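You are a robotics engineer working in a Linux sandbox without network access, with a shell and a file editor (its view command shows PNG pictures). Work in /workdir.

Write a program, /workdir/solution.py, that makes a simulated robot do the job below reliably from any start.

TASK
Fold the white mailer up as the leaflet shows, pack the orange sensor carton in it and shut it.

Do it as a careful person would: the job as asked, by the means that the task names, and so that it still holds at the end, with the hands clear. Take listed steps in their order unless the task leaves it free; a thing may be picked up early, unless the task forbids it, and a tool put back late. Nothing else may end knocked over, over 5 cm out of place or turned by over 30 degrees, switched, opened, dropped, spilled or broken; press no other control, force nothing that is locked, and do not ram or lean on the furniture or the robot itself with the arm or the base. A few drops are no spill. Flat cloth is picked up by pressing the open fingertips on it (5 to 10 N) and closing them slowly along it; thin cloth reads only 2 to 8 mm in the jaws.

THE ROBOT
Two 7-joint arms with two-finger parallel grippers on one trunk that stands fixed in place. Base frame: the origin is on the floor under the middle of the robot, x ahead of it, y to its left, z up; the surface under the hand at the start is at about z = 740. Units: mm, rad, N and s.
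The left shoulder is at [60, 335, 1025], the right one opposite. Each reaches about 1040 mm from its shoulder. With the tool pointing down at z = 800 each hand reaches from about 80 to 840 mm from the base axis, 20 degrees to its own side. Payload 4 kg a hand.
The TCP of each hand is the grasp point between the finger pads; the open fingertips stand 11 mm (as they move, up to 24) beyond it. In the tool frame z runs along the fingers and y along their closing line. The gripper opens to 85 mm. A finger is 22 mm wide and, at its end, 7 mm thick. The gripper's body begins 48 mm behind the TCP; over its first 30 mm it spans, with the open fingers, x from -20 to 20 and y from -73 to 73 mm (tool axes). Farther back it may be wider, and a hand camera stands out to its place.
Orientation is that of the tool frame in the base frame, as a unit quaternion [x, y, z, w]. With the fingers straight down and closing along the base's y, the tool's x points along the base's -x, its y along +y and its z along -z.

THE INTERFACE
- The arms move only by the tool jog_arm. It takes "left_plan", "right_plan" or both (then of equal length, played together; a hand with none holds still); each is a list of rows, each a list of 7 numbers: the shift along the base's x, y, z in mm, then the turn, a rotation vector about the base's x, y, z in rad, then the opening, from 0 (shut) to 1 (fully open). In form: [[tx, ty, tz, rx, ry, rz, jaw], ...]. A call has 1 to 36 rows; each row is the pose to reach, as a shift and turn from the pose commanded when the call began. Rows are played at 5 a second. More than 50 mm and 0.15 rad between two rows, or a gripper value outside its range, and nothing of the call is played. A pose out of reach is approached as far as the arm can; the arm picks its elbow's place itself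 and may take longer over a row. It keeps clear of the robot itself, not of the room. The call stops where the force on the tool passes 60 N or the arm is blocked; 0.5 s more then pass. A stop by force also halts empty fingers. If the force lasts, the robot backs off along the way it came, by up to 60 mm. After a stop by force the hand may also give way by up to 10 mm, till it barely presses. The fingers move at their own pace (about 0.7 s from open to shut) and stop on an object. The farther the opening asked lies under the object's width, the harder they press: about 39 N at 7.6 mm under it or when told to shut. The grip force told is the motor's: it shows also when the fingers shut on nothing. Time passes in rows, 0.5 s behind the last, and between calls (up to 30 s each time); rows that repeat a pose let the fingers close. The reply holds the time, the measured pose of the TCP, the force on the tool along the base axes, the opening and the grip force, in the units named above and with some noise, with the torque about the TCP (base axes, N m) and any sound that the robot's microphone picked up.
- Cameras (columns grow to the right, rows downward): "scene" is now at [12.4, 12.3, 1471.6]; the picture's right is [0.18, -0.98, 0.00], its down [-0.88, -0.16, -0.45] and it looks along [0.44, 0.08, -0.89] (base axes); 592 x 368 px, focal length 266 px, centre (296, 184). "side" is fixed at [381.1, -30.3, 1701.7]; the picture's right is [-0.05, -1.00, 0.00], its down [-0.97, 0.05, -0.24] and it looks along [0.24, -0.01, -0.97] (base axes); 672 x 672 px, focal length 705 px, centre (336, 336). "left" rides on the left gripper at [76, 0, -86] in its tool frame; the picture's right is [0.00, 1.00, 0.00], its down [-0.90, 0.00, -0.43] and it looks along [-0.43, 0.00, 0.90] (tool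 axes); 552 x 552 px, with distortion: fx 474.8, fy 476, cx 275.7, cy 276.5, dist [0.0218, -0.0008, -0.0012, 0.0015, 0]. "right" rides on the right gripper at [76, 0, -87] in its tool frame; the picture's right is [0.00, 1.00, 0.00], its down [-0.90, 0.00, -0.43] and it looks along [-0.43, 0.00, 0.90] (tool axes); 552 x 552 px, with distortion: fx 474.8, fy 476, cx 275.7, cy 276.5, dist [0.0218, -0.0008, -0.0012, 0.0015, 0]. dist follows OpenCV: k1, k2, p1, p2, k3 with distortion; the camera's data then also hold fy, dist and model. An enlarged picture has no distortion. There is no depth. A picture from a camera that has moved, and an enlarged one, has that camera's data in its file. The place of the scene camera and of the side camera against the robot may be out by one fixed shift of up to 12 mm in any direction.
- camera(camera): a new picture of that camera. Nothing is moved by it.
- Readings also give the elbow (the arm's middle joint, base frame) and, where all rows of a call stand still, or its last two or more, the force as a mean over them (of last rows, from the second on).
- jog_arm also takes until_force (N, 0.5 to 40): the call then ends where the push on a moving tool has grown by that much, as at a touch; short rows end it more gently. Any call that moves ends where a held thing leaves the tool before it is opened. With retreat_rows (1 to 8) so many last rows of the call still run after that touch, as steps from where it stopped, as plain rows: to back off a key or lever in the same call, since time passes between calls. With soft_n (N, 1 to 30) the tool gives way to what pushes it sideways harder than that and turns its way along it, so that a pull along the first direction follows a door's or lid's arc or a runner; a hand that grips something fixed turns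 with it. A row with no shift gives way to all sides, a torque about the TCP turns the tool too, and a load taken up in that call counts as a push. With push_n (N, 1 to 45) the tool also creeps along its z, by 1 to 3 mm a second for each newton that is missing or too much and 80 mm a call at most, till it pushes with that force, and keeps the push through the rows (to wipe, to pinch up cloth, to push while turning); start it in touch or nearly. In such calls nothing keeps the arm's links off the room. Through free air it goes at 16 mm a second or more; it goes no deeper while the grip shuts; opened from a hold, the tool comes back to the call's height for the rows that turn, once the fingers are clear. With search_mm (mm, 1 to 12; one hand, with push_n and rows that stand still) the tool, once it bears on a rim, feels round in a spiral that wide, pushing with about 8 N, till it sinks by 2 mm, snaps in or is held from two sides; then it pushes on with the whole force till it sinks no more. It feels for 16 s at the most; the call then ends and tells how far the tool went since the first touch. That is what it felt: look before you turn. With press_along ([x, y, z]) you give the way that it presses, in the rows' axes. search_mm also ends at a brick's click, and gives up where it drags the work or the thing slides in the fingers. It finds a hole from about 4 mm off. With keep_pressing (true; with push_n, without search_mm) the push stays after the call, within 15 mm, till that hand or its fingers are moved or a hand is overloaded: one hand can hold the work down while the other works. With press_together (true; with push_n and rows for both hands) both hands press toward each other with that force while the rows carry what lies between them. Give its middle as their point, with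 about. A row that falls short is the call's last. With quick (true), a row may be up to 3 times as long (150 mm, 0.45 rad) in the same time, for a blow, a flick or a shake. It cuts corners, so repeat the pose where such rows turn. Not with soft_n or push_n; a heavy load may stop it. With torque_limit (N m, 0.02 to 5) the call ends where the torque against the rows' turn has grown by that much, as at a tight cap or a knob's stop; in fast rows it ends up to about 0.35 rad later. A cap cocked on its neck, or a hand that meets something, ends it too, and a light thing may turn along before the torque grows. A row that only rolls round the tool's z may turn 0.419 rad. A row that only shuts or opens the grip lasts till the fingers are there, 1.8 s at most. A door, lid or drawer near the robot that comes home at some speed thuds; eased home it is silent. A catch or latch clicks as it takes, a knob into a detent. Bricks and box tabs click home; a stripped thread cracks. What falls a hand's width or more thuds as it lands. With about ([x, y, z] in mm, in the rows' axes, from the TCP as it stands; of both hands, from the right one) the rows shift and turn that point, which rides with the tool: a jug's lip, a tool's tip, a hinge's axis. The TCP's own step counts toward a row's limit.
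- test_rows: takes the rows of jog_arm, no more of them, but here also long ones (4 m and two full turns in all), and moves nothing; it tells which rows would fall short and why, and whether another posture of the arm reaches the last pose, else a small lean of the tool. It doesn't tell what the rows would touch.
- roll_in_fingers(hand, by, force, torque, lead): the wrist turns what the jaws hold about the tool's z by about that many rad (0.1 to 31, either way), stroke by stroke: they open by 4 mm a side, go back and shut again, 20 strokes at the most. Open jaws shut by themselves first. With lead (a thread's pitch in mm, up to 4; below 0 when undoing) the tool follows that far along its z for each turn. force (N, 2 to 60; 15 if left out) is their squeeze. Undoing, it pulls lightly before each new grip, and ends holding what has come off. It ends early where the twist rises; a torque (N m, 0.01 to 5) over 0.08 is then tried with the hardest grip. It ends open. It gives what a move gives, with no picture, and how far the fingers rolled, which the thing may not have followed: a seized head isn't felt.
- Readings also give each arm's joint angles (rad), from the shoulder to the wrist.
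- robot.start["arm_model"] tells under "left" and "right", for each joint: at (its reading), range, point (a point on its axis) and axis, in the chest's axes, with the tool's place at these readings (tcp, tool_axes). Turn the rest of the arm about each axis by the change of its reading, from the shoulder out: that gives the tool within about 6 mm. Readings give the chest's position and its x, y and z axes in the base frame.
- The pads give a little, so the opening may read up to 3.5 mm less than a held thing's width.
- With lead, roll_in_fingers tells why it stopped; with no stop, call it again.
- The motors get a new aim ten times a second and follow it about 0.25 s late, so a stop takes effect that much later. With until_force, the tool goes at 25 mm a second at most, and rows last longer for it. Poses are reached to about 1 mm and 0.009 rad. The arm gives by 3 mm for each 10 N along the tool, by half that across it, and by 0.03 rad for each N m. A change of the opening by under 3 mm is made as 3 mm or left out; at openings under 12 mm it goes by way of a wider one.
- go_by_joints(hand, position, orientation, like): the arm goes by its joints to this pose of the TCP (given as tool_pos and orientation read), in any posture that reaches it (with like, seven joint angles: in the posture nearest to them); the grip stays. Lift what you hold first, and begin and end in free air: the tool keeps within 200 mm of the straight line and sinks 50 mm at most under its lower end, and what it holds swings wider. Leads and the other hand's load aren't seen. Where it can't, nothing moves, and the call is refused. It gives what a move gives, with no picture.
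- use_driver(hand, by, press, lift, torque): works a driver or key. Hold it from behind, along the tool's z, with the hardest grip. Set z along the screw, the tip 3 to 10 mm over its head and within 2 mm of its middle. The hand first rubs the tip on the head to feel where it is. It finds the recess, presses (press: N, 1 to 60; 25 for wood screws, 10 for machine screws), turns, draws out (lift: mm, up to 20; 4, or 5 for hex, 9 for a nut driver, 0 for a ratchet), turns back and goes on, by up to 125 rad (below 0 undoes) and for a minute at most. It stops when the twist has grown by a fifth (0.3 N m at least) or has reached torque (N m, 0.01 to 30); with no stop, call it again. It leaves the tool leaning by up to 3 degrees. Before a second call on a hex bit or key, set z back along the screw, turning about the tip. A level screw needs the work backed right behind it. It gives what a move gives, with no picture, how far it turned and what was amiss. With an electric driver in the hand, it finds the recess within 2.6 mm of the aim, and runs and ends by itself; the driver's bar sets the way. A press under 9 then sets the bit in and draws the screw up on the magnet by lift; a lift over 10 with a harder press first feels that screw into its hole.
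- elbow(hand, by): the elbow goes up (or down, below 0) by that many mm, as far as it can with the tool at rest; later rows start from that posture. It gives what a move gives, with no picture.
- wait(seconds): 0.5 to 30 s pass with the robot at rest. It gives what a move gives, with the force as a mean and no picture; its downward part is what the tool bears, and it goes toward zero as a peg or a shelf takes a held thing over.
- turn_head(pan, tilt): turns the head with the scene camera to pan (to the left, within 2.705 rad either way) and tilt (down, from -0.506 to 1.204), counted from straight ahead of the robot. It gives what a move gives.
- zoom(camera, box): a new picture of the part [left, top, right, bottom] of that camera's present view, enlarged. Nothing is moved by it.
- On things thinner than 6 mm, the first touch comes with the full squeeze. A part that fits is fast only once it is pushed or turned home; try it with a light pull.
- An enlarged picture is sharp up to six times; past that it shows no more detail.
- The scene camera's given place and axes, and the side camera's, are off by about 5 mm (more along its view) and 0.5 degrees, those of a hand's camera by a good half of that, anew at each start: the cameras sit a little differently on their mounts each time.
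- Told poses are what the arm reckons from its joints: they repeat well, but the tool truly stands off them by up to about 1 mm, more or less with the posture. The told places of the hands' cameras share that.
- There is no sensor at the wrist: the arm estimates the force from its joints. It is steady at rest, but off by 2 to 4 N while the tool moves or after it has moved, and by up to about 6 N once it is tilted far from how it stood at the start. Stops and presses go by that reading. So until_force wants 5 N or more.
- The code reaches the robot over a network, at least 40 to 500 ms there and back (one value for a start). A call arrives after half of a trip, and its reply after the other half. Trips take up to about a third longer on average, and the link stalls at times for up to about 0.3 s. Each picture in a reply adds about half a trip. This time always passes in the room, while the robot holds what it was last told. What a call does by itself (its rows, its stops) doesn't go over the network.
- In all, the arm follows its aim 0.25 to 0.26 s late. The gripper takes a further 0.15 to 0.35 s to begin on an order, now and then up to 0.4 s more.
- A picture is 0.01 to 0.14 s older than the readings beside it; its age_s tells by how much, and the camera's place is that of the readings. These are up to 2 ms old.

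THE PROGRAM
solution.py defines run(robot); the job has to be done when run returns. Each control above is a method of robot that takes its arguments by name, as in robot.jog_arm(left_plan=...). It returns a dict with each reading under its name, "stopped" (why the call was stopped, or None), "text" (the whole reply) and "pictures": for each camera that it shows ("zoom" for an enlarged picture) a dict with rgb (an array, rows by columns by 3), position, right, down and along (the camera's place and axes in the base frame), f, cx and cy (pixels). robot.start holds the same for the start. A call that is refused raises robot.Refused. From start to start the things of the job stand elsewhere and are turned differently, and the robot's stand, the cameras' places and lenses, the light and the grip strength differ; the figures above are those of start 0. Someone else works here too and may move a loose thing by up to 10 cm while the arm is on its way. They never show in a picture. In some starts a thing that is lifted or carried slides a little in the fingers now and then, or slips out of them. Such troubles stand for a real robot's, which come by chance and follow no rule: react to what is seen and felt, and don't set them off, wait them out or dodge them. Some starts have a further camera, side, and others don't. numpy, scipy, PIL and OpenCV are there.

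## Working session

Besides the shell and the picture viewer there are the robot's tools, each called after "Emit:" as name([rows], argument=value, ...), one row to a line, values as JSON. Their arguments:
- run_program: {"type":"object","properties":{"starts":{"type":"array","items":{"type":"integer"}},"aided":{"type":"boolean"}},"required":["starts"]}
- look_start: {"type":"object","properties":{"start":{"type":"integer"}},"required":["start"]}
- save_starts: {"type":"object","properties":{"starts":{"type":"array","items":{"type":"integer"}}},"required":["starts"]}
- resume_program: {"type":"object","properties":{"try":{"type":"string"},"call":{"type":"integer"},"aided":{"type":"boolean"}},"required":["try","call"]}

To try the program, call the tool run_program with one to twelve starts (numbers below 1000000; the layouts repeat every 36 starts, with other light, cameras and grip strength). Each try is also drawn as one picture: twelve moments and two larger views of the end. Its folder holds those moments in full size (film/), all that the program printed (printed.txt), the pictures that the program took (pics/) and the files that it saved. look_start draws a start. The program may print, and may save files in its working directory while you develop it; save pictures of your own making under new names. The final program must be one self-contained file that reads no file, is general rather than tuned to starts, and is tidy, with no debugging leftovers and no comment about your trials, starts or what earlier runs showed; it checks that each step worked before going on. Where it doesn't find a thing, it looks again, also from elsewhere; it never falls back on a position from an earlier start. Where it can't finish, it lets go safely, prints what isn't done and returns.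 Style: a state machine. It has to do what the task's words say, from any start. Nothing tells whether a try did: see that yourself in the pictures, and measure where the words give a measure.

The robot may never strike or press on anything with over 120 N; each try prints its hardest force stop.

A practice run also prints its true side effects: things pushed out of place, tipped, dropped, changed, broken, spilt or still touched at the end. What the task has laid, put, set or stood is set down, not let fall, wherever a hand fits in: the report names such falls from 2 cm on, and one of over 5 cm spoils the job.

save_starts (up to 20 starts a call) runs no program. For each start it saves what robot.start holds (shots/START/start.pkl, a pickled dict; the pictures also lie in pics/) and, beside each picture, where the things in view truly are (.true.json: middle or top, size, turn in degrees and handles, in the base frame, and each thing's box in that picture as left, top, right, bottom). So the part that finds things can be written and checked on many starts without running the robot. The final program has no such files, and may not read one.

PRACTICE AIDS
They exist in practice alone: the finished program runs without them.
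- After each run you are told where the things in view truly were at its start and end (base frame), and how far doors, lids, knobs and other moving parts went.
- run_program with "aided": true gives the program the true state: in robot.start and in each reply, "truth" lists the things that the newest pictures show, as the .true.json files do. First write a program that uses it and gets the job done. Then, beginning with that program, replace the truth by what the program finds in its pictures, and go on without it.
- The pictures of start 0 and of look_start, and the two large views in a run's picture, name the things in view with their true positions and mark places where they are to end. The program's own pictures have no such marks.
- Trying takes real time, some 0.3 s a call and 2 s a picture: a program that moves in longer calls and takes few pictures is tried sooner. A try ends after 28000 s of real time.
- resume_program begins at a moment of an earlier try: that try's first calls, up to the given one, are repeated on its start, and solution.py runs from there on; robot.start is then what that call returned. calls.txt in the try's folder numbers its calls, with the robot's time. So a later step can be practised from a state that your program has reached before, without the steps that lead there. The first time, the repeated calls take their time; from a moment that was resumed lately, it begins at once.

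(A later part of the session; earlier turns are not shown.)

Emit:
run_program(starts=[163,171,185,199,186,189,169,170,172,175], aided=true)

```text
start 163: the program ran to its end; ended at 967 s after 442 calls; force stops 0; side effects: none; picture: runs/072_start163/film.png
truly, at the start (base frame, mm): white mailer middle [436.0, -41.0, 741.0], turned -53.0 degrees; orange sensor carton middle [426.0, 220.0, 754.0], turned 154.0 degrees; white mailer inside top [439.0, -39.0, 743.0], turned -53.0 degrees; white mailer right wall top middle [524.0, -159.0, 741.0], turned to -0.0 degrees (shut 90.0, open 0.0); white mailer right inner wall middle [542.0, -183.0, 741.0], turned to 0.0 degrees (shut 90.0, open 0.0); white mailer right outer wall middle [505.0, -134.0, 741.0], turned to -0.0 degrees (shut 90.0, open 0.0); white mailer left lid wing middle [504.0, 130.0, 741.0], turned to 0.0 degrees (shut 90.0, open 0.0); white mailer right front ear middle [438.0, -174.0, 741.0], turned to -0.0 degrees (shut 90.0, open 0.0); white mailer right back ear middle [563.0, -81.0, 741.0], turned to 0.0 degrees (shut 90.0, open 0.0); white mailer left back ear middle [434.0, 91.0, 741.0], turned to 0.0 degrees (shut 90.0, open 0.0); mailer leaflet middle [743.0, 279.0, 873.0], turned -38.0 degrees; white mailer front wall middle [373.0, -88.0, 741.0], turned to -0.0 degrees (shut 90.0, open 0.0); white mailer tuck flap middle [621.0, 96.0, 741.0], turned to -0.0 degrees (shut 90.0, open 0.0); white mailer lid middle [562.0, 52.0, 741.0], turned to -0.0 degrees (shut 90.0, open 0.0); white mailer back wall middle [500.0, 6.0, 741.0], turned to -0.0 degrees (shut 90.0, open 0.0); white mailer right lid wing middle [620.0, -25.0, 741.0], turned to 0.0 degrees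 (shut 90.0, open 0.0)
truly, at the end (base frame, mm): white mailer middle [437.0, 41.0, 741.0], turned -83.0 degrees; orange sensor carton middle [433.0, 52.0, 757.0], turned -83.0 degrees; white mailer inside top [441.0, 42.0, 743.0], turned -83.0 degrees; white mailer left wall top middle [427.0, 126.0, 796.0], turned to 92.5 degrees (shut 90.0, open 0.0); white mailer left outer wall middle [426.0, 129.0, 769.0], turned to 89.5 degrees (shut 90.0, open 0.0); white mailer left back ear middle [455.0, 129.0, 767.0], turned to 89.4 degrees (shut 90.0, open 0.0); white mailer left inner wall middle [427.0, 122.0, 770.0], turned to 86.8 degrees (shut 90.0, open 0.0); white mailer left front ear middle [398.0, 122.0, 768.0], turned to 89.4 degrees (shut 90.0, open 0.0); white mailer left lid wing middle [429.0, 113.0, 775.0], turned to 103.2 degrees (shut 90.0, open 0.0); mailer leaflet middle [743.0, 279.0, 873.0], turned -38.0 degrees; white mailer right wall top middle [447.0, -43.0, 796.0], turned to 92.3 degrees (shut 90.0, open 0.0); white mailer lid middle [438.0, 41.0, 794.0], turned to 91.5 degrees (shut 90.0, open 0.0); white mailer right front ear middle [418.0, -47.0, 768.0], turned to 89.4 degrees (shut 90.0, open 0.0); white mailer right outer wall middle [448.0, -47.0, 769.0], turned to 89.5 degrees (shut 90.0, open 0.0); white mailer back wall middle [488.0, 47.0, 769.0], turned to 91.1 degrees (shut 90.0, open 0.0)
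truly, parts that move: white mailer right wall top turns from 90 (shut) to 0 (open) degrees: -0 at the start, -2.4 to 94.5 on the way, 92.3 at the end; white mailer right inner wall turns from 90 (shut) to 0 (open) degrees: 0 at the start, 0 to 110 on the way, 87 at the end; white mailer right outer wall turns from 90 (shut) to 0 (open) degrees: -0 at the start, -0.5 to 90.6 on the way, 89.5 at the end; white mailer left lid wing turns from 90 (shut) to 0 (open) degrees: 0 at the start, 0 to 172 on the way, 103.2 at the end; white mailer right front ear turns from 90 (shut) to 0 (open) degrees: -0 at the start, -50.4 to 172 on the way, 89.4 at the end; white mailer right back ear turns from 90 (shut) to 0 (open) degrees: 0 at the start, -37.3 to 172 on the way, 89.4 at the end; white mailer left back ear turns from 90 (shut) to 0 (open) degrees: 0 at the start, -37.3 to 172 on the way, 89.4 at the end; white mailer front wall turns from 90 (shut) to 0 (open) degrees: -0 at the start, -0 to 154.3 on the way, 89.3 at the end
Setback while trying to put the carton out of the way: the fingers came down on something
Setback while trying to roll a side wall over into its slot: the fingers caught the inner wall by its edge
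The carton is packed and the mailer is shut.
t=967 SHUT {'PARK()': 2, 'LOCK_SIDE(1,)': 2} @437,41,-83.0 fr=89 ba=91 li=92 tu=88 Lfe=89 Lbe=89 Lo=90 Lr=92 Li=87 Lw=103 Rfe=89 Rbe=89 Ro=90 Rr=92 Ri=87 Rw=103

start 171: the program ran to its end; ended at 945 s after 442 calls; force stops 0; side effects: none; picture: runs/072_start171/film.png
truly, at the start (base frame, mm): white mailer middle [484.0, -139.0, 741.0], turned 35.0 degrees; orange sensor carton middle [580.0, 130.0, 754.0], turned -137.0 degrees; white mailer inside top [482.0, -136.0, 743.0], turned 35.0 degrees; white mailer front wall middle [529.0, -204.0, 741.0], turned to 0.0 degrees (shut 90.0, open 0.0); white mailer left front ear middle [441.0, -265.0, 741.0], turned to -0.0 degrees (shut 90.0, open 0.0); white mailer left outer wall middle [389.0, -207.0, 741.0], turned to -0.0 degrees (shut 90.0, open 0.0); white mailer left wall top middle [364.0, -225.0, 741.0], turned to -0.0 degrees (shut 90.0, open 0.0); white mailer right lid wing middle [472.0, 45.0, 741.0], turned to 0.0 degrees (shut 90.0, open 0.0); white mailer left inner wall middle [340.0, -242.0, 741.0], turned to -0.0 degrees (shut 90.0, open 0.0); white mailer right front ear middle [616.0, -140.0, 741.0], turned to -0.0 degrees (shut 90.0, open 0.0); white mailer left back ear middle [351.0, -138.0, 741.0], turned to 0.0 degrees (shut 90.0, open 0.0); white mailer tuck flap middle [350.0, 48.0, 741.0], turned to -0.0 degrees (shut 90.0, open 0.0); white mailer back wall middle [438.0, -75.0, 741.0], turned to -0.0 degrees (shut 90.0, open 0.0); white mailer lid middle [393.0, -12.0, 741.0], turned to -0.0 degrees (shut 90.0, open 0.0); white mailer right back ear middle [526.0, -14.0, 741.0], turned to 0.0 degrees (shut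 90.0, open 0.0); white mailer right outer wall middle [578.0, -72.0, 741.0], turned to -0.0 degrees (shut 90.0, open 0.0)
truly, at the end (base frame, mm): white mailer middle [439.0, -28.0, 741.0], turned -91.0 degrees; orange sensor carton middle [440.0, -20.0, 757.0], turned -91.0 degrees; white mailer inside top [443.0, -28.0, 743.0], turned -91.0 degrees; blue patch lead middle [462.0, -513.0, 742.0]; blue plug middle [564.0, -490.0, 746.0], turned -90.0 degrees; green patch lead middle [463.0, -599.0, 742.0]; blue plug middle [588.0, -533.0, 746.0], turned -90.0 degrees; green plug middle [564.0, -576.0, 746.0], turned -90.0 degrees; white mailer right wall top middle [438.0, -113.0, 796.0], turned to 92.3 degrees (shut 90.0, open 0.0); white mailer right outer wall middle [438.0, -116.0, 769.0], turned to 89.5 degrees (shut 90.0, open 0.0); white mailer right front ear middle [409.0, -112.0, 768.0], turned to 89.4 degrees (shut 90.0, open 0.0); white mailer right inner wall middle [438.0, -109.0, 770.0], turned to 86.9 degrees (shut 90.0, open 0.0); white mailer right back ear middle [467.0, -113.0, 767.0], turned to 89.4 degrees (shut 90.0, open 0.0); white mailer right lid wing middle [439.0, -100.0, 775.0], turned to 103.0 degrees (shut 90.0, open 0.0); green plug middle [588.0, -619.0, 746.0], turned -90.0 degrees; yellow patch lead middle [463.0, -685.0, 742.0]
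truly, parts that move: white mailer front wall turns from 90 (shut) to 0 (open) degrees: 0 at the start, 0 to 153.4 on the way, 89.2 at the end; white mailer left front ear turns from 90 (shut) to 0 (open) degrees: -0 at the start, -47.3 to 172 on the way, 89.4 at the end; white mailer left outer wall turns from 90 (shut) to 0 (open) degrees: -0 at the start, -0 to 90.6 on the way, 89.5 at the end; white mailer left wall top turns from 90 (shut) to 0 (open) degrees: -0 at the start, -2.4 to 96.5 on the way, 93.1 at the end; white mailer right lid wing turns from 90 (shut) to 0 (open) degrees: 0 at the start, 0 to 172 on the way, 103 at the end; white mailer left inner wall turns from 90 (shut) to 0 (open) degrees: -0 at the start, -0 to 109.2 on the way, 86.1 at the end; white mailer right front ear turns from 90 (shut) to 0 (open) degrees: -0 at the start, -47.3 to 172 on the way, 89.4 at the end; white mailer left back ear turns from 90 (shut) to 0 (open) degrees: 0 at the start, -28 to 172 on the way, 89.5 at the end
Setback while trying to roll a side wall over into its slot: the fingers caught the inner wall by its edge
Setback while trying to roll a side wall over into its slot: the fingers caught the inner wall by its edge
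The carton is packed and the mailer is shut.
t=945 SHUT {'LOCK_SIDE(1,)': 3} @439,-28,-91.0 fr=89 ba=91 li=91 tu=88 Lfe=89 Lbe=90 Lo=90 Lr=93 Li=86 Lw=103 Rfe=89 Rbe=89 Ro=90 Rr=92 Ri=87 Rw=103

start 185: the program ran to its end; ended at 1098 s after 423 calls; force stops 0; side effects: none; picture: runs/072_start185/film.png
truly, at the start (base frame, mm): white mailer middle [431.0, -139.0, 741.0], turned -50.0 degrees; orange sensor carton middle [469.0, 178.0, 754.0], turned -24.0 degrees; white mailer inside top [434.0, -137.0, 743.0], turned -50.0 degrees; white mailer right front ear middle [441.0, -271.0, 741.0], turned to -0.0 degrees (shut 90.0, open 0.0); blue plug middle [464.0, -390.0, 746.0], turned -90.0 degrees; white mailer right wall top middle [526.0, -251.0, 741.0], turned to -0.0 degrees (shut 90.0, open 0.0); white mailer right outer wall middle [506.0, -228.0, 741.0], turned to -0.0 degrees (shut 90.0, open 0.0); white mailer right inner wall middle [545.0, -274.0, 741.0], turned to -0.0 degrees (shut 90.0, open 0.0); blue plug middle [488.0, -433.0, 746.0], turned -90.0 degrees; blue patch lead middle [362.0, -413.0, 742.0]; white mailer front wall middle [371.0, -190.0, 741.0], turned to 0.0 degrees (shut 90.0, open 0.0); green plug middle [464.0, -476.0, 746.0], turned -90.0 degrees; white mailer left lid wing middle [489.0, 36.0, 741.0], turned to 0.0 degrees (shut 90.0, open 0.0); white mailer right back ear middle [560.0, -171.0, 741.0], turned to 0.0 degrees (shut 90.0, open 0.0); white mailer left back ear middle [422.0, -7.0, 741.0], turned to 0.0 degrees (shut 90.0, open 0.0); green patch lead middle [363.0, -499.0, 742.0]
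truly, at the end (base frame, mm): white mailer middle [451.0, -24.0, 741.0], turned -89.0 degrees; orange sensor carton middle [450.0, -14.0, 757.0], turned -89.0 degrees; white mailer inside top [455.0, -24.0, 743.0], turned -89.0 degrees; blue plug middle [464.0, -390.0, 746.0], turned -90.0 degrees; blue plug middle [488.0, -433.0, 746.0], turned -90.0 degrees; blue patch lead middle [362.0, -413.0, 742.0]; green plug middle [464.0, -476.0, 746.0], turned -90.0 degrees; green patch lead middle [363.0, -499.0, 742.0]; green plug middle [488.0, -519.0, 746.0], turned -90.0 degrees; yellow plug middle [464.0, -562.0, 746.0], turned -90.0 degrees; yellow patch lead middle [363.0, -585.0, 742.0]; yellow plug middle [488.0, -605.0, 746.0], turned -90.0 degrees; white mailer right wall top middle [452.0, -110.0, 796.0], turned to 92.1 degrees (shut 90.0, open 0.0); white mailer right outer wall middle [452.0, -113.0, 769.0], turned to 89.5 degrees (shut 90.0, open 0.0); white mailer right front ear middle [423.0, -110.0, 768.0], turned to 89.4 degrees (shut 90.0, open 0.0); white mailer right inner wall middle [452.0, -106.0, 770.0], turned to 87.2 degrees (shut 90.0, open 0.0)
truly, parts that move: white mailer right front ear turns from 90 (shut) to 0 (open) degrees: -0 at the start, -40.6 to 172 on the way, 89.4 at the end; white mailer right wall top turns from 90 (shut) to 0 (open) degrees: -0 at the start, -2.4 to 94.8 on the way, 92.1 at the end; white mailer right outer wall turns from 90 (shut) to 0 (open) degrees: -0 at the start, -0 to 90.6 on the way, 89.5 at the end; white mailer right inner wall turns from 90 (shut) to 0 (open) degrees: -0 at the start, -0 to 109.4 on the way, 87.2 at the end; white mailer front wall turns from 90 (shut) to 0 (open) degrees: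 0 at the start, 0 to 151.6 on the way, 89.2 at the end; white mailer left lid wing turns from 90 (shut) to 0 (open) degrees: 0 at the start, 0 to 172 on the way, 103.2 at the end; white mailer right back ear turns from 90 (shut) to 0 (open) degrees: 0 at the start, -42.9 to 172 on the way, 89.4 at the end; white mailer left back ear turns from 90 (shut) to 0 (open) degrees: 0 at the start, -42.9 to 172 on the way, 89.4 at the end
The carton is packed and the mailer is shut.
t=1098 SHUT {} @451,-24,-89.0 fr=89 ba=91 li=91 tu=89 Lfe=89 Lbe=89 Lo=90 Lr=92 Li=88 Lw=103 Rfe=89 Rbe=89 Ro=90 Rr=92 Ri=87 Rw=103

start 199: the program ran to its end; ended at 929 s after 418 calls; force stops 0; side effects: none; picture: runs/072_start199/film.png
truly, at the start (base frame, mm): white mailer middle [436.0, -41.0, 741.0], turned -53.0 degrees; orange sensor carton middle [426.0, 220.0, 754.0], turned 154.0 degrees; white mailer inside top [439.0, -39.0, 743.0], turned -53.0 degrees; white mailer right wall top middle [524.0, -159.0, 741.0], turned to -0.0 degrees (shut 90.0, open 0.0); white mailer right inner wall middle [542.0, -183.0, 741.0], turned to 0.0 degrees (shut 90.0, open 0.0); white mailer right outer wall middle [505.0, -134.0, 741.0], turned to -0.0 degrees (shut 90.0, open 0.0); white mailer right front ear middle [438.0, -174.0, 741.0], turned to -0.0 degrees (shut 90.0, open 0.0); white mailer right back ear middle [563.0, -81.0, 741.0], turned to 0.0 degrees (shut 90.0, open 0.0); white mailer left lid wing middle [504.0, 130.0, 741.0], turned to 0.0 degrees (shut 90.0, open 0.0); white mailer front wall middle [373.0, -88.0, 741.0], turned to -0.0 degrees (shut 90.0, open 0.0); white mailer back wall middle [500.0, 6.0, 741.0], turned to -0.0 degrees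 (shut 90.0, open 0.0); white mailer left back ear middle [434.0, 91.0, 741.0], turned to 0.0 degrees (shut 90.0, open 0.0); white mailer right lid wing middle [620.0, -25.0, 741.0], turned to 0.0 degrees (shut 90.0, open 0.0); mailer leaflet middle [743.0, 279.0, 873.0], turned -38.0 degrees; white mailer tuck flap middle [621.0, 96.0, 741.0], turned to -0.0 degrees (shut 90.0, open 0.0); white mailer lid middle [562.0, 52.0, 741.0], turned to -0.0 degrees (shut 90.0, open 0.0)
truly, at the end (base frame, mm): white mailer middle [440.0, 41.0, 741.0], turned -80.0 degrees; orange sensor carton middle [438.0, 48.0, 757.0], turned -80.0 degrees; white mailer inside top [444.0, 41.0, 743.0], turned -80.0 degrees; white mailer left wall top middle [426.0, 125.0, 796.0], turned to 92.8 degrees (shut 90.0, open 0.0); white mailer left outer wall middle [425.0, 128.0, 769.0], turned to 89.5 degrees (shut 90.0, open 0.0); white mailer left back ear middle [454.0, 129.0, 767.0], turned to 89.4 degrees (shut 90.0, open 0.0); white mailer left inner wall middle [426.0, 121.0, 769.0], turned to 86.5 degrees (shut 90.0, open 0.0); white mailer left lid wing middle [429.0, 112.0, 775.0], turned to 103.1 degrees (shut 90.0, open 0.0); white mailer left front ear middle [397.0, 119.0, 768.0], turned to 89.4 degrees (shut 90.0, open 0.0); mailer leaflet middle [743.0, 279.0, 873.0], turned -38.0 degrees; white mailer right wall top middle [455.0, -43.0, 796.0], turned to 91.4 degrees (shut 90.0, open 0.0); white mailer lid middle [441.0, 41.0, 794.0], turned to 91.5 degrees (shut 90.0, open 0.0); white mailer right front ear middle [426.0, -48.0, 768.0], turned to 89.4 degrees (shut 90.0, open 0.0); white mailer right outer wall middle [456.0, -47.0, 769.0], turned to 89.5 degrees (shut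 90.0, open 0.0); white mailer back wall middle [491.0, 50.0, 769.0], turned to 91.1 degrees (shut 90.0, open 0.0)
truly, parts that move: white mailer right wall top turns from 90 (shut) to 0 (open) degrees: -0 at the start, -2.5 to 94.1 on the way, 91.4 at the end; white mailer right inner wall turns from 90 (shut) to 0 (open) degrees: 0 at the start, 0 to 101.6 on the way, 87.8 at the end; white mailer right outer wall turns from 90 (shut) to 0 (open) degrees: -0 at the start, -0 to 90.6 on the way, 89.5 at the end; white mailer right front ear turns from 90 (shut) to 0 (open) degrees: -0 at the start, -50 to 172 on the way, 89.4 at the end; white mailer right back ear turns from 90 (shut) to 0 (open) degrees: 0 at the start, -40.5 to 172 on the way, 89.4 at the end; white mailer left lid wing turns from 90 (shut) to 0 (open) degrees: 0 at the start, -0.2 to 172 on the way, 103.1 at the end; white mailer front wall turns from 90 (shut) to 0 (open) degrees: -0 at the start, -0 to 154.1 on the way, 89.3 at the end; white mailer back wall turns from 90 (shut) to 0 (open) degrees: -0 at the start, -0.1 to 151.4 on the way, 91.1 at the end
The carton is packed and the mailer is shut.
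t=929 SHUT {} @440,41,-80.0 fr=89 ba=91 li=92 tu=88 Lfe=89 Lbe=89 Lo=90 Lr=93 Li=86 Lw=103 Rfe=89 Rbe=89 Ro=90 Rr=91 Ri=88 Rw=103

start 186: the program ran to its end; ended at 986 s after 426 calls; force stops 0; side effects: none; picture: runs/072_start186/film.png
truly, at the start (base frame, mm): white mailer middle [543.0, -163.0, 741.0], turned -42.0 degrees; orange sensor carton middle [400.0, 185.0, 754.0], turned 56.0 degrees; white mailer inside top [546.0, -160.0, 743.0], turned -42.0 degrees; white mailer front wall middle [491.0, -221.0, 741.0], turned to -0.0 degrees (shut 90.0, open 0.0); white mailer right front ear middle [571.0, -292.0, 741.0], turned to -0.0 degrees (shut 90.0, open 0.0); white mailer left front ear middle [412.0, -149.0, 741.0], turned to -0.0 degrees (shut 90.0, open 0.0); white mailer right outer wall middle [630.0, -240.0, 741.0], turned to -0.0 degrees (shut 90.0, open 0.0); white mailer right wall top middle [652.0, -261.0, 741.0], turned to -0.0 degrees (shut 90.0, open 0.0); white mailer left outer wall middle [457.0, -85.0, 741.0], turned to -0.0 degrees (shut 90.0, open 0.0); white mailer left back ear middle [515.0, -33.0, 741.0], turned to 0.0 degrees (shut 90.0, open 0.0); white mailer left inner wall middle [412.0, -45.0, 741.0], turned to 0.0 degrees (shut 90.0, open 0.0); white mailer left lid wing middle [576.0, 19.0, 741.0], turned to 0.0 degrees (shut 90.0, open 0.0); white mailer left wall top middle [434.0, -65.0, 741.0], turned to -0.0 degrees (shut 90.0, open 0.0); white mailer right inner wall middle [675.0, -281.0, 741.0], turned to 0.0 degrees (shut 90.0, open 0.0); white mailer back wall middle [596.0, -104.0, 741.0], turned to -0.0 degrees (shut 90.0, open 0.0); white mailer right back ear middle [675.0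, -177.0, 741.0], turned to 0.0 degrees (shut 90.0, open 0.0)
truly, at the end (base frame, mm): white mailer middle [418.0, 15.0, 741.0], turned -89.0 degrees; orange sensor carton middle [416.0, 23.0, 757.0], turned -89.0 degrees; white mailer inside top [422.0, 15.0, 743.0], turned -89.0 degrees; white mailer left wall top middle [417.0, 100.0, 796.0], turned to 92.8 degrees (shut 90.0, open 0.0); white mailer left outer wall middle [417.0, 104.0, 769.0], turned to 89.5 degrees (shut 90.0, open 0.0); white mailer left back ear middle [446.0, 101.0, 767.0], turned to 89.4 degrees (shut 90.0, open 0.0); white mailer left front ear middle [388.0, 100.0, 768.0], turned to 89.4 degrees (shut 90.0, open 0.0); white mailer left inner wall middle [417.0, 97.0, 769.0], turned to 86.4 degrees (shut 90.0, open 0.0); white mailer left lid wing middle [418.0, 88.0, 775.0], turned to 103.2 degrees (shut 90.0, open 0.0); white mailer right wall top middle [419.0, -70.0, 796.0], turned to 92.6 degrees (shut 90.0, open 0.0); white mailer right outer wall middle [419.0, -73.0, 769.0], turned to 89.5 degrees (shut 90.0, open 0.0); white mailer right back ear middle [448.0, -70.0, 767.0], turned to 89.4 degrees (shut 90.0, open 0.0); white mailer right inner wall middle [419.0, -66.0, 770.0], turned to 86.6 degrees (shut 90.0, open 0.0); white mailer right lid wing middle [420.0, -57.0, 775.0], turned to 103.1 degrees (shut 90.0, open 0.0)
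truly, parts that move: white mailer front wall turns from 90 (shut) to 0 (open) degrees: -0 at the start, -0.1 to 154.3 on the way, 89.2 at the end; white mailer right front ear turns from 90 (shut) to 0 (open) degrees: -0 at the start, -50.7 to 172 on the way, 89.4 at the end; white mailer left front ear turns from 90 (shut) to 0 (open) degrees: -0 at the start, -50.7 to 172 on the way, 89.4 at the end; white mailer right outer wall turns from 90 (shut) to 0 (open) degrees: -0 at the start, -0.3 to 90.6 on the way, 89.5 at the end; white mailer right wall top turns from 90 (shut) to 0 (open) degrees: -0 at the start, -2.4 to 94.7 on the way, 92.6 at the end; white mailer left outer wall turns from 90 (shut) to 0 (open) degrees: -0 at the start, -2.1 to 90.5 on the way, 89.5 at the end; white mailer left back ear turns from 90 (shut) to 0 (open) degrees: 0 at the start, -35.5 to 172 on the way, 89.4 at the end; white mailer left inner wall turns from 90 (shut) to 0 (open) degrees: 0 at the start, 0 to 110.7 on the way, 86.4 at the end
Setback while trying to roll a side wall over into its slot: the fingers caught the inner wall by its edge
The carton is packed and the mailer is shut.
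t=986 SHUT {'LOCK_SIDE(1,)': 2} @418,15,-89.0 fr=89 ba=91 li=91 tu=88 Lfe=89 Lbe=89 Lo=90 Lr=93 Li=86 Lw=103 Rfe=89 Rbe=89 Ro=90 Rr=93 Ri=87 Rw=103

start 189: the program ran to its end; ended at 1133 s after 446 calls; force stops 0; side effects: none; picture: runs/072_start189/film.png
truly, at the start (base frame, mm): white mailer middle [552.0, 11.0, 741.0], turned -63.0 degrees; orange sensor carton middle [529.0, 302.0, 754.0], turned 174.0 degrees; white mailer inside top [556.0, 13.0, 743.0], turned -63.0 degrees; white mailer left inner wall middle [471.0, 168.0, 741.0], turned to -0.0 degrees (shut 90.0, open 0.0); white mailer left wall top middle [485.0, 142.0, 741.0], turned to -0.0 degrees (shut 90.0, open 0.0); white mailer front wall middle [482.0, -25.0, 741.0], turned to 0.0 degrees (shut 90.0, open 0.0); white mailer left outer wall middle [499.0, 114.0, 741.0], turned to -0.0 degrees (shut 90.0, open 0.0); white mailer right front ear middle [532.0, -120.0, 741.0], turned to -0.0 degrees (shut 90.0, open 0.0); white mailer left back ear middle [572.0, 142.0, 741.0], turned to 0.0 degrees (shut 90.0, open 0.0); white mailer left front ear middle [434.0, 71.0, 741.0], turned to -0.0 degrees (shut 90.0, open 0.0); white mailer left lid wing middle [647.0, 169.0, 741.0], turned to 0.0 degrees (shut 90.0, open 0.0); white mailer right outer wall middle [605.0, -92.0, 741.0], turned to -0.0 degrees (shut 90.0, open 0.0); white mailer right wall top middle [619.0, -119.0, 741.0], turned to -0.0 degrees (shut 90.0, open 0.0); white mailer right inner wall middle [633.0, -146.0, 741.0], turned to -0.0 degrees (shut 90.0, open 0.0); mailer leaflet middle [777.0, 366.0, 873.0], turned -43.0 degrees; white mailer right back ear middle [670.0, -49.0, 741.0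], turned to 0.0 degrees (shut 90.0, open 0.0)
truly, at the end (base frame, mm): white mailer middle [489.0, 14.0, 741.0], turned -81.0 degrees; orange sensor carton middle [486.0, 23.0, 757.0], turned 99.0 degrees; white mailer inside top [493.0, 15.0, 743.0], turned -81.0 degrees; white mailer left wall top middle [476.0, 98.0, 796.0], turned to 92.0 degrees (shut 90.0, open 0.0); white mailer left outer wall middle [476.0, 102.0, 769.0], turned to 89.5 degrees (shut 90.0, open 0.0); white mailer left front ear middle [447.0, 94.0, 768.0], turned to 89.4 degrees (shut 90.0, open 0.0); white mailer left inner wall middle [477.0, 95.0, 770.0], turned to 87.3 degrees (shut 90.0, open 0.0); white mailer left back ear middle [504.0, 103.0, 767.0], turned to 89.4 degrees (shut 90.0, open 0.0); white mailer left lid wing middle [479.0, 86.0, 775.0], turned to 103.3 degrees (shut 90.0, open 0.0); mailer leaflet middle [777.0, 366.0, 873.0], turned -43.0 degrees; white mailer right wall top middle [503.0, -70.0, 796.0], turned to 91.2 degrees (shut 90.0, open 0.0); white mailer right front ear middle [474.0, -74.0, 768.0], turned to 89.4 degrees (shut 90.0, open 0.0); white mailer right outer wall middle [503.0, -73.0, 769.0], turned to 89.5 degrees (shut 90.0, open 0.0); white mailer right inner wall middle [502.0, -66.0, 770.0], turned to 88.0 degrees (shut 90.0, open 0.0); white mailer right lid wing middle [501.0, -57.0, 775.0], turned to 103.2 degrees (shut 90.0, open 0.0); white mailer right back ear middle [531.0, -65.0, 767.0], turned to 89.4 degrees (shut 90.0, open 0.0)
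truly, parts that move: white mailer left inner wall turns from 90 (shut) to 0 (open) degrees: -0 at the start, -0 to 108.7 on the way, 87.3 at the end; white mailer left wall top turns from 90 (shut) to 0 (open) degrees: -0 at the start, -2.4 to 94.5 on the way, 92 at the end; white mailer front wall turns from 90 (shut) to 0 (open) degrees: 0 at the start, 0 to 153.8 on the way, 89.3 at the end; white mailer left outer wall turns from 90 (shut) to 0 (open) degrees: -0 at the start, -0.6 to 90.6 on the way, 89.5 at the end; white mailer right front ear turns from 90 (shut) to 0 (open) degrees: -0 at the start, -49 to 172 on the way, 89.4 at the end; white mailer left back ear turns from 90 (shut) to 0 (open) degrees: 0 at the start, -45.4 to 172 on the way, 89.4 at the end; white mailer left front ear turns from 90 (shut) to 0 (open) degrees: -0 at the start, -49 to 172 on the way, 89.4 at the end; white mailer left lid wing turns from 90 (shut) to 0 (open) degrees: 0 at the start, -0.2 to 172 on the way, 103.3 at the end
Setback while trying to put the carton out of the way: the carton is no longer where it was
Setback while trying to put the carton out of the way: the carton is no longer where it was
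Setback while trying to put the carton out of the way: the carton is no longer where it was
Setback while trying to put the carton out of the way: the carton is no longer where it was
Not done: put the carton out of the way; roll a side wall over into its slot; shut the lid
t=1133 PARK {'PARK()': 6} @489,14,-81.0 fr=89 ba=91 li=91 tu=88 Lfe=89 Lbe=89 Lo=90 Lr=92 Li=87 Lw=103 Rfe=89 Rbe=89 Ro=90 Rr=91 Ri=88 Rw=103

start 169: the program ran to its end; ended at 1058 s after 450 calls; force stops 0; side effects: none; picture: runs/072_start169/film.png
truly, at the start (base frame, mm): white mailer middle [635.0, -168.0, 741.0], turned -59.0 degrees; orange sensor carton middle [518.0, 163.0, 754.0], turned 124.0 degrees; white mailer inside top [638.0, -166.0, 743.0], turned -59.0 degrees; white mailer left inner wall middle [545.0, -15.0, 741.0], turned to -0.0 degrees (shut 90.0, open 0.0); white mailer front wall middle [567.0, -207.0, 741.0], turned to 0.0 degrees (shut 90.0, open 0.0); white mailer left wall top middle [560.0, -41.0, 741.0], turned to -0.0 degrees (shut 90.0, open 0.0); white mailer right front ear middle [622.0, -299.0, 741.0], turned to -0.0 degrees (shut 90.0, open 0.0); white mailer left front ear middle [513.0, -114.0, 741.0], turned to -0.0 degrees (shut 90.0, open 0.0); white mailer left outer wall middle [576.0, -68.0, 741.0], turned to -0.0 degrees (shut 90.0, open 0.0); white mailer left back ear middle [647.0, -36.0, 741.0], turned to 0.0 degrees (shut 90.0, open 0.0); white mailer right outer wall middle [694.0, -267.0, 741.0], turned to -0.0 degrees (shut 90.0, open 0.0); white mailer right wall top middle [709.0, -294.0, 741.0], turned to -0.0 degrees (shut 90.0, open 0.0); white mailer right inner wall middle [725.0, -320.0, 741.0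], turned to -0.0 degrees (shut 90.0, open 0.0); white mailer left lid wing middle [721.0, -4.0, 741.0], turned to 0.0 degrees (shut 90.0, open 0.0); white mailer back wall middle [703.0, -127.0, 741.0], turned to -0.0 degrees (shut 90.0, open 0.0); white mailer right back ear middle [756.0, -221.0, 741.0], turned to 0.0 degrees (shut 90.0, open 0.0)
truly, at the end (base frame, mm): white mailer middle [431.0, -2.0, 741.0], turned -90.0 degrees; orange sensor carton middle [431.0, 6.0, 757.0], turned -90.0 degrees; white mailer inside top [435.0, -2.0, 743.0], turned -90.0 degrees; white mailer right wall top middle [431.0, -88.0, 796.0], turned to 90.7 degrees (shut 90.0, open 0.0); white mailer left wall top middle [431.0, 83.0, 796.0], turned to 93.0 degrees (shut 90.0, open 0.0); white mailer right outer wall middle [431.0, -91.0, 769.0], turned to 89.5 degrees (shut 90.0, open 0.0); white mailer left outer wall middle [431.0, 86.0, 769.0], turned to 89.5 degrees (shut 90.0, open 0.0); white mailer right front ear middle [401.0, -87.0, 768.0], turned to 89.4 degrees (shut 90.0, open 0.0); white mailer right inner wall middle [431.0, -84.0, 770.0], turned to 88.6 degrees (shut 90.0, open 0.0); white mailer right back ear middle [459.0, -88.0, 767.0], turned to 89.4 degrees (shut 90.0, open 0.0); white mailer left front ear middle [402.0, 83.0, 768.0], turned to 89.4 degrees (shut 90.0, open 0.0); white mailer left inner wall middle [431.0, 79.0, 769.0], turned to 86.2 degrees (shut 90.0, open 0.0); white mailer right lid wing middle [432.0, -75.0, 775.0], turned to 103.1 degrees (shut 90.0, open 0.0); white mailer left back ear middle [460.0, 83.0, 767.0], turned to 89.4 degrees (shut 90.0, open 0.0); white mailer left lid wing middle [432.0, 70.0, 775.0], turned to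 103.2 degrees (shut 90.0, open 0.0)
truly, parts that move: white mailer left inner wall turns from 90 (shut) to 0 (open) degrees: -0 at the start, -0 to 104.8 on the way, 86.2 at the end; white mailer front wall turns from 90 (shut) to 0 (open) degrees: 0 at the start, 0 to 151.9 on the way, 89.2 at the end; white mailer left wall top turns from 90 (shut) to 0 (open) degrees: -0 at the start, -2.4 to 94.6 on the way, 93 at the end; white mailer right front ear turns from 90 (shut) to 0 (open) degrees: -0 at the start, -41.6 to 172 on the way, 89.4 at the end; white mailer left front ear turns from 90 (shut) to 0 (open) degrees: -0 at the start, -41.6 to 172 on the way, 89.4 at the end; white mailer left outer wall turns from 90 (shut) to 0 (open) degrees: -0 at the start, -0.1 to 90.7 on the way, 89.5 at the end; white mailer left back ear turns from 90 (shut) to 0 (open) degrees: 0 at the start, -33.4 to 172 on the way, 89.4 at the end; white mailer right outer wall turns from 90 (shut) to 0 (open) degrees: -0 at the start, -0.1 to 91.2 on the way, 89.5 at the end
The carton is packed and the mailer is shut.
t=1058 SHUT {'STEER(1,)': 2, 'FOLD_EARS(1,)': 2} @431,-2,-90.0 fr=89 ba=91 li=91 tu=88 Lfe=89 Lbe=89 Lo=90 Lr=93 Li=86 Lw=103 Rfe=89 Rbe=89 Ro=90 Rr=91 Ri=89 Rw=103

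start 170: the program ran to its end; ended at 985 s after 406 calls; force stops 0; side effects: none; picture: runs/072_start170/film.png
truly, at the start (base frame, mm): white mailer middle [590.0, -76.0, 741.0], turned -143.0 degrees; orange sensor carton middle [374.0, 71.0, 754.0], turned 21.0 degrees; white mailer inside top [593.0, -79.0, 743.0], turned -143.0 degrees; white mailer right inner wall middle [449.0, -182.0, 741.0], turned to -0.0 degrees (shut 90.0, open 0.0); white mailer right back ear middle [551.0, -202.0, 741.0], turned to 0.0 degrees (shut 90.0, open 0.0); white mailer right wall top middle [473.0, -164.0, 741.0], turned to -0.0 degrees (shut 90.0, open 0.0); white mailer right outer wall middle [497.0, -145.0, 741.0], turned to -0.0 degrees (shut 90.0, open 0.0); white mailer right lid wing middle [607.0, -260.0, 741.0], turned to 0.0 degrees (shut 90.0, open 0.0); white mailer right front ear middle [458.0, -78.0, 741.0], turned to -0.0 degrees (shut 90.0, open 0.0); white mailer back wall middle [638.0, -139.0, 741.0], turned to -0.0 degrees (shut 90.0, open 0.0); white mailer lid middle [684.0, -201.0, 741.0], turned to -0.0 degrees (shut 90.0, open 0.0); white mailer front wall middle [543.0, -13.0, 741.0], turned to 0.0 degrees (shut 90.0, open 0.0); white mailer left front ear middle [630.0, 50.0, 741.0], turned to -0.0 degrees (shut 90.0, open 0.0); white mailer tuck flap middle [728.0, -260.0, 741.0], turned to -0.0 degrees (shut 90.0, open 0.0); white mailer left lid wing middle [762.0, -144.0, 741.0], turned to 0.0 degrees (shut 90.0, open 0.0); white mailer left back ear middle [723.0, -74.0, 741.0], turned to 0.0 degrees (shut 90.0, open 0.0)
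truly, at the end (base frame, mm): white mailer middle [419.0, 18.0, 741.0], turned -90.0 degrees; orange sensor carton middle [416.0, 23.0, 757.0], turned -90.0 degrees; white mailer inside top [423.0, 18.0, 743.0], turned -90.0 degrees; white mailer left wall top middle [418.0, 104.0, 796.0], turned to 93.6 degrees (shut 90.0, open 0.0); white mailer left outer wall middle [418.0, 107.0, 769.0], turned to 89.5 degrees (shut 90.0, open 0.0); white mailer left front ear middle [389.0, 103.0, 768.0], turned to 89.4 degrees (shut 90.0, open 0.0); white mailer left back ear middle [447.0, 104.0, 767.0], turned to 89.5 degrees (shut 90.0, open 0.0); white mailer left inner wall middle [418.0, 100.0, 769.0], turned to 85.6 degrees (shut 90.0, open 0.0); white mailer left lid wing middle [419.0, 91.0, 775.0], turned to 103.2 degrees (shut 90.0, open 0.0); white mailer right wall top middle [419.0, -67.0, 796.0], turned to 92.7 degrees (shut 90.0, open 0.0); white mailer right outer wall middle [419.0, -70.0, 769.0], turned to 89.5 degrees (shut 90.0, open 0.0); white mailer right front ear middle [390.0, -67.0, 768.0], turned to 89.4 degrees (shut 90.0, open 0.0); white mailer right back ear middle [448.0, -67.0, 767.0], turned to 89.4 degrees (shut 90.0, open 0.0); white mailer right inner wall middle [419.0, -63.0, 769.0], turned to 86.5 degrees (shut 90.0, open 0.0); white mailer right lid wing middle [420.0, -54.0, 775.0], turned to 103.1 degrees (shut 90.0, open 0.0)
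truly, parts that move: white mailer right inner wall turns from 90 (shut) to 0 (open) degrees: -0 at the start, -0 to 109.6 on the way, 86.5 at the end; white mailer right back ear turns from 90 (shut) to 0 (open) degrees: 0 at the start, -33.5 to 172 on the way, 89.4 at the end; white mailer right wall top turns from 90 (shut) to 0 (open) degrees: -0 at the start, -2.4 to 93.1 on the way, 92.7 at the end; white mailer right outer wall turns from 90 (shut) to 0 (open) degrees: -0 at the start, -0.3 to 91 on the way, 89.5 at the end; white mailer right lid wing turns from 90 (shut) to 0 (open) degrees: 0 at the start, -1.5 to 172 on the way, 103.1 at the end; white mailer right front ear turns from 90 (shut) to 0 (open) degrees: -0 at the start, -52.2 to 172 on the way, 89.4 at the end; white mailer back wall turns from 90 (shut) to 0 (open) degrees: -0 at the start, -0.1 to 149.7 on the way, 91.1 at the end; white mailer lid turns from 90 (shut) to 0 (open) degrees: -0 at the start, -8.5 to 91.4 on the way, 91.4 at the end
The carton is packed and the mailer is shut.
t=985 SHUT {} @419,18,-90.0 fr=89 ba=91 li=91 tu=88 Lfe=89 Lbe=90 Lo=90 Lr=94 Li=86 Lw=103 Rfe=89 Rbe=89 Ro=90 Rr=93 Ri=86 Rw=103

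start 172: the program ran to its end; ended at 924 s after 419 calls; force stops 0; side effects: none; picture: runs/072_start172/film.png
truly, at the start (base frame, mm): white mailer middle [541.0, -94.0, 741.0], turned -95.0 degrees; orange sensor carton middle [611.0, 171.0, 754.0], turned -140.0 degrees; white mailer inside top [545.0, -95.0, 743.0], turned -95.0 degrees; white mailer right inner wall middle [526.0, -271.0, 741.0], turned to -0.0 degrees (shut 90.0, open 0.0); white mailer right wall top middle [528.0, -241.0, 741.0], turned to -0.0 degrees (shut 90.0, open 0.0); white mailer right outer wall middle [531.0, -210.0, 741.0], turned to -0.0 degrees (shut 90.0, open 0.0); white mailer right front ear middle [454.0, -195.0, 741.0], turned to -0.0 degrees (shut 90.0, open 0.0); white mailer right back ear middle [609.0, -208.0, 741.0], turned to 0.0 degrees (shut 90.0, open 0.0); white mailer left inner wall middle [556.0, 82.0, 741.0], turned to -0.0 degrees (shut 90.0, open 0.0); white mailer left wall top middle [554.0, 52.0, 741.0], turned to -0.0 degrees (shut 90.0, open 0.0); white mailer right lid wing middle [689.0, -205.0, 741.0], turned to 0.0 degrees (shut 90.0, open 0.0); white mailer front wall middle [463.0, -88.0, 741.0], turned to 0.0 degrees (shut 90.0, open 0.0); white mailer left outer wall middle [551.0, 21.0, 741.0], turned to -0.0 degrees (shut 90.0, open 0.0); white mailer left front ear middle [473.0, 19.0, 741.0], turned to -0.0 degrees (shut 90.0, open 0.0); white mailer back wall middle [620.0, -101.0, 741.0], turned to -0.0 degrees (shut 90.0, open 0.0); white mailer left back ear middle [628.0, 6.0, 741.0], turned to 0.0 degrees (shut 90.0, open 0.0)
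truly, at the end (base frame, mm): white mailer middle [436.0, -27.0, 741.0], turned -90.0 degrees; orange sensor carton middle [433.0, -15.0, 757.0], turned 90.0 degrees; white mailer inside top [440.0, -27.0, 743.0], turned -90.0 degrees; white mailer right wall top middle [436.0, -112.0, 796.0], turned to 92.1 degrees (shut 90.0, open 0.0); white mailer right outer wall middle [436.0, -115.0, 769.0], turned to 89.5 degrees (shut 90.0, open 0.0); white mailer right front ear middle [406.0, -112.0, 768.0], turned to 89.4 degrees (shut 90.0, open 0.0); white mailer right inner wall middle [436.0, -108.0, 770.0], turned to 87.1 degrees (shut 90.0, open 0.0); white mailer right back ear middle [464.0, -112.0, 767.0], turned to 89.4 degrees (shut 90.0, open 0.0); white mailer right lid wing middle [437.0, -99.0, 775.0], turned to 103.1 degrees (shut 90.0, open 0.0); white mailer left wall top middle [436.0, 58.0, 796.0], turned to 91.5 degrees (shut 90.0, open 0.0); white mailer left outer wall middle [436.0, 62.0, 769.0], turned to 89.5 degrees (shut 90.0, open 0.0); white mailer left front ear middle [406.0, 58.0, 768.0], turned to 89.4 degrees (shut 90.0, open 0.0); white mailer left inner wall middle [436.0, 55.0, 770.0], turned to 87.7 degrees (shut 90.0, open 0.0); white mailer left back ear middle [464.0, 58.0, 767.0], turned to 89.4 degrees (shut 90.0, open 0.0); white mailer left lid wing middle [437.0, 46.0, 775.0], turned to 103.2 degrees (shut 90.0, open 0.0); white mailer lid middle [436.0, -27.0, 794.0], turned to 91.4 degrees (shut 90.0, open 0.0)
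truly, parts that move: white mailer right inner wall turns from 90 (shut) to 0 (open) degrees: -0 at the start, -0 to 110.3 on the way, 87.1 at the end; white mailer right wall top turns from 90 (shut) to 0 (open) degrees: -0 at the start, -2.4 to 94.6 on the way, 92.1 at the end; white mailer right outer wall turns from 90 (shut) to 0 (open) degrees: -0 at the start, -0.1 to 90.7 on the way, 89.5 at the end; white mailer right front ear turns from 90 (shut) to 0 (open) degrees: -0 at the start, -45.2 to 172 on the way, 89.4 at the end; white mailer right back ear turns from 90 (shut) to 0 (open) degrees: 0 at the start, -39.7 to 172 on the way, 89.4 at the end; white mailer left inner wall turns from 90 (shut) to 0 (open) degrees: -0 at the start, -0 to 109.6 on the way, 87.7 at the end; white mailer left wall top turns from 90 (shut) to 0 (open) degrees: -0 at the start, -2.5 to 94.7 on the way, 91.5 at the end; white mailer right lid wing turns from 90 (shut) to 0 (open) degrees: 0 at the start, 0 to 172 on the way, 103.1 at the end
The carton is packed and the mailer is shut.
t=924 SHUT {} @436,-27,-90.0 fr=89 ba=91 li=91 tu=88 Lfe=89 Lbe=89 Lo=90 Lr=92 Li=88 Lw=103 Rfe=89 Rbe=89 Ro=90 Rr=92 Ri=87 Rw=103

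start 175: the program ran to its end; ended at 1100 s after 424 calls; force stops 0; side effects: none; picture: runs/072_start175/film.png
truly, at the start (base frame, mm): white mailer middle [527.0, -160.0, 741.0], turned -50.0 degrees; orange sensor carton middle [573.0, 131.0, 754.0], turned -37.0 degrees; white mailer inside top [530.0, -158.0, 743.0], turned -50.0 degrees; white mailer front wall middle [467.0, -211.0, 741.0], turned to 0.0 degrees (shut 90.0, open 0.0); white mailer right front ear middle [537.0, -293.0, 741.0], turned to -0.0 degrees (shut 90.0, open 0.0); white mailer right outer wall middle [602.0, -249.0, 741.0], turned to -0.0 degrees (shut 90.0, open 0.0); white mailer left inner wall middle [414.0, -25.0, 741.0], turned to -0.0 degrees (shut 90.0, open 0.0); white mailer right wall top middle [622.0, -273.0, 741.0], turned to -0.0 degrees (shut 90.0, open 0.0); white mailer left front ear middle [399.0, -128.0, 741.0], turned to -0.0 degrees (shut 90.0, open 0.0); white mailer left back ear middle [518.0, -28.0, 741.0], turned to 0.0 degrees (shut 90.0, open 0.0); white mailer left wall top middle [433.0, -48.0, 741.0], turned to -0.0 degrees (shut 90.0, open 0.0); white mailer right inner wall middle [641.0, -296.0, 741.0], turned to -0.0 degrees (shut 90.0, open 0.0); white mailer left lid wing middle [586.0, 15.0, 741.0], turned to 0.0 degrees (shut 90.0, open 0.0); white mailer left outer wall middle [453.0, -71.0, 741.0], turned to -0.0 degrees (shut 90.0, open 0.0); white mailer right back ear middle [656.0, -193.0, 741.0], turned to 0.0 degrees (shut 90.0, open 0.0); white mailer back wall middle [588.0, -110.0, 741.0], turned to -0.0 degrees (shut 90.0, open 0.0)
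truly, at the end (base frame, mm): white mailer middle [440.0, -41.0, 741.0], turned -88.0 degrees; orange sensor carton middle [437.0, -30.0, 757.0], turned -89.0 degrees; white mailer inside top [444.0, -41.0, 743.0], turned -88.0 degrees; white mailer right wall top middle [443.0, -126.0, 796.0], turned to 93.1 degrees (shut 90.0, open 0.0); white mailer right outer wall middle [443.0, -130.0, 769.0], turned to 89.5 degrees (shut 90.0, open 0.0); white mailer right front ear middle [413.0, -127.0, 768.0], turned to 89.4 degrees (shut 90.0, open 0.0); white mailer right inner wall middle [443.0, -123.0, 769.0], turned to 86.2 degrees (shut 90.0, open 0.0); white mailer right back ear middle [471.0, -125.0, 767.0], turned to 89.4 degrees (shut 90.0, open 0.0); white mailer right lid wing middle [443.0, -114.0, 775.0], turned to 103.2 degrees (shut 90.0, open 0.0); white mailer left wall top middle [437.0, 44.0, 796.0], turned to 92.3 degrees (shut 90.0, open 0.0); white mailer lid middle [440.0, -41.0, 794.0], turned to 91.4 degrees (shut 90.0, open 0.0); white mailer left outer wall middle [437.0, 47.0, 769.0], turned to 89.5 degrees (shut 90.0, open 0.0); white mailer left front ear middle [408.0, 43.0, 768.0], turned to 89.4 degrees (shut 90.0, open 0.0); white mailer left back ear middle [466.0, 45.0, 767.0], turned to 89.4 degrees (shut 90.0, open 0.0)
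truly, parts that move: white mailer front wall turns from 90 (shut) to 0 (open) degrees: 0 at the start, 0 to 154.3 on the way, 89.3 at the end; white mailer right front ear turns from 90 (shut) to 0 (open) degrees: -0 at the start, -50.7 to 172 on the way, 89.4 at the end; white mailer right outer wall turns from 90 (shut) to 0 (open) degrees: -0 at the start, -0.1 to 90.6 on the way, 89.5 at the end; white mailer left inner wall turns from 90 (shut) to 0 (open) degrees: -0 at the start, -0 to 109.9 on the way, 87 at the end; white mailer right wall top turns from 90 (shut) to 0 (open) degrees: -0 at the start, -2.2 to 94.8 on the way, 93.1 at the end; white mailer left front ear turns from 90 (shut) to 0 (open) degrees: -0 at the start, -50.7 to 172 on the way, 89.4 at the end; white mailer left back ear turns from 90 (shut) to 0 (open) degrees: 0 at the start, -37.2 to 172 on the way, 89.4 at the end; white mailer left wall top turns from 90 (shut) to 0 (open) degrees: -0 at the start, -2.6 to 94.3 on the way, 92.3 at the end
Setback while trying to roll a side wall over into its slot: the fingers caught the inner wall by its edge
The carton is packed and the mailer is shut.
t=1100 SHUT {'LOCK_SIDE(1,)': 2} @440,-41,-88.0 fr=89 ba=91 li=91 tu=88 Lfe=89 Lbe=89 Lo=90 Lr=92 Li=87 Lw=103 Rfe=89 Rbe=89 Ro=90 Rr=93 Ri=86 Rw=103
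```

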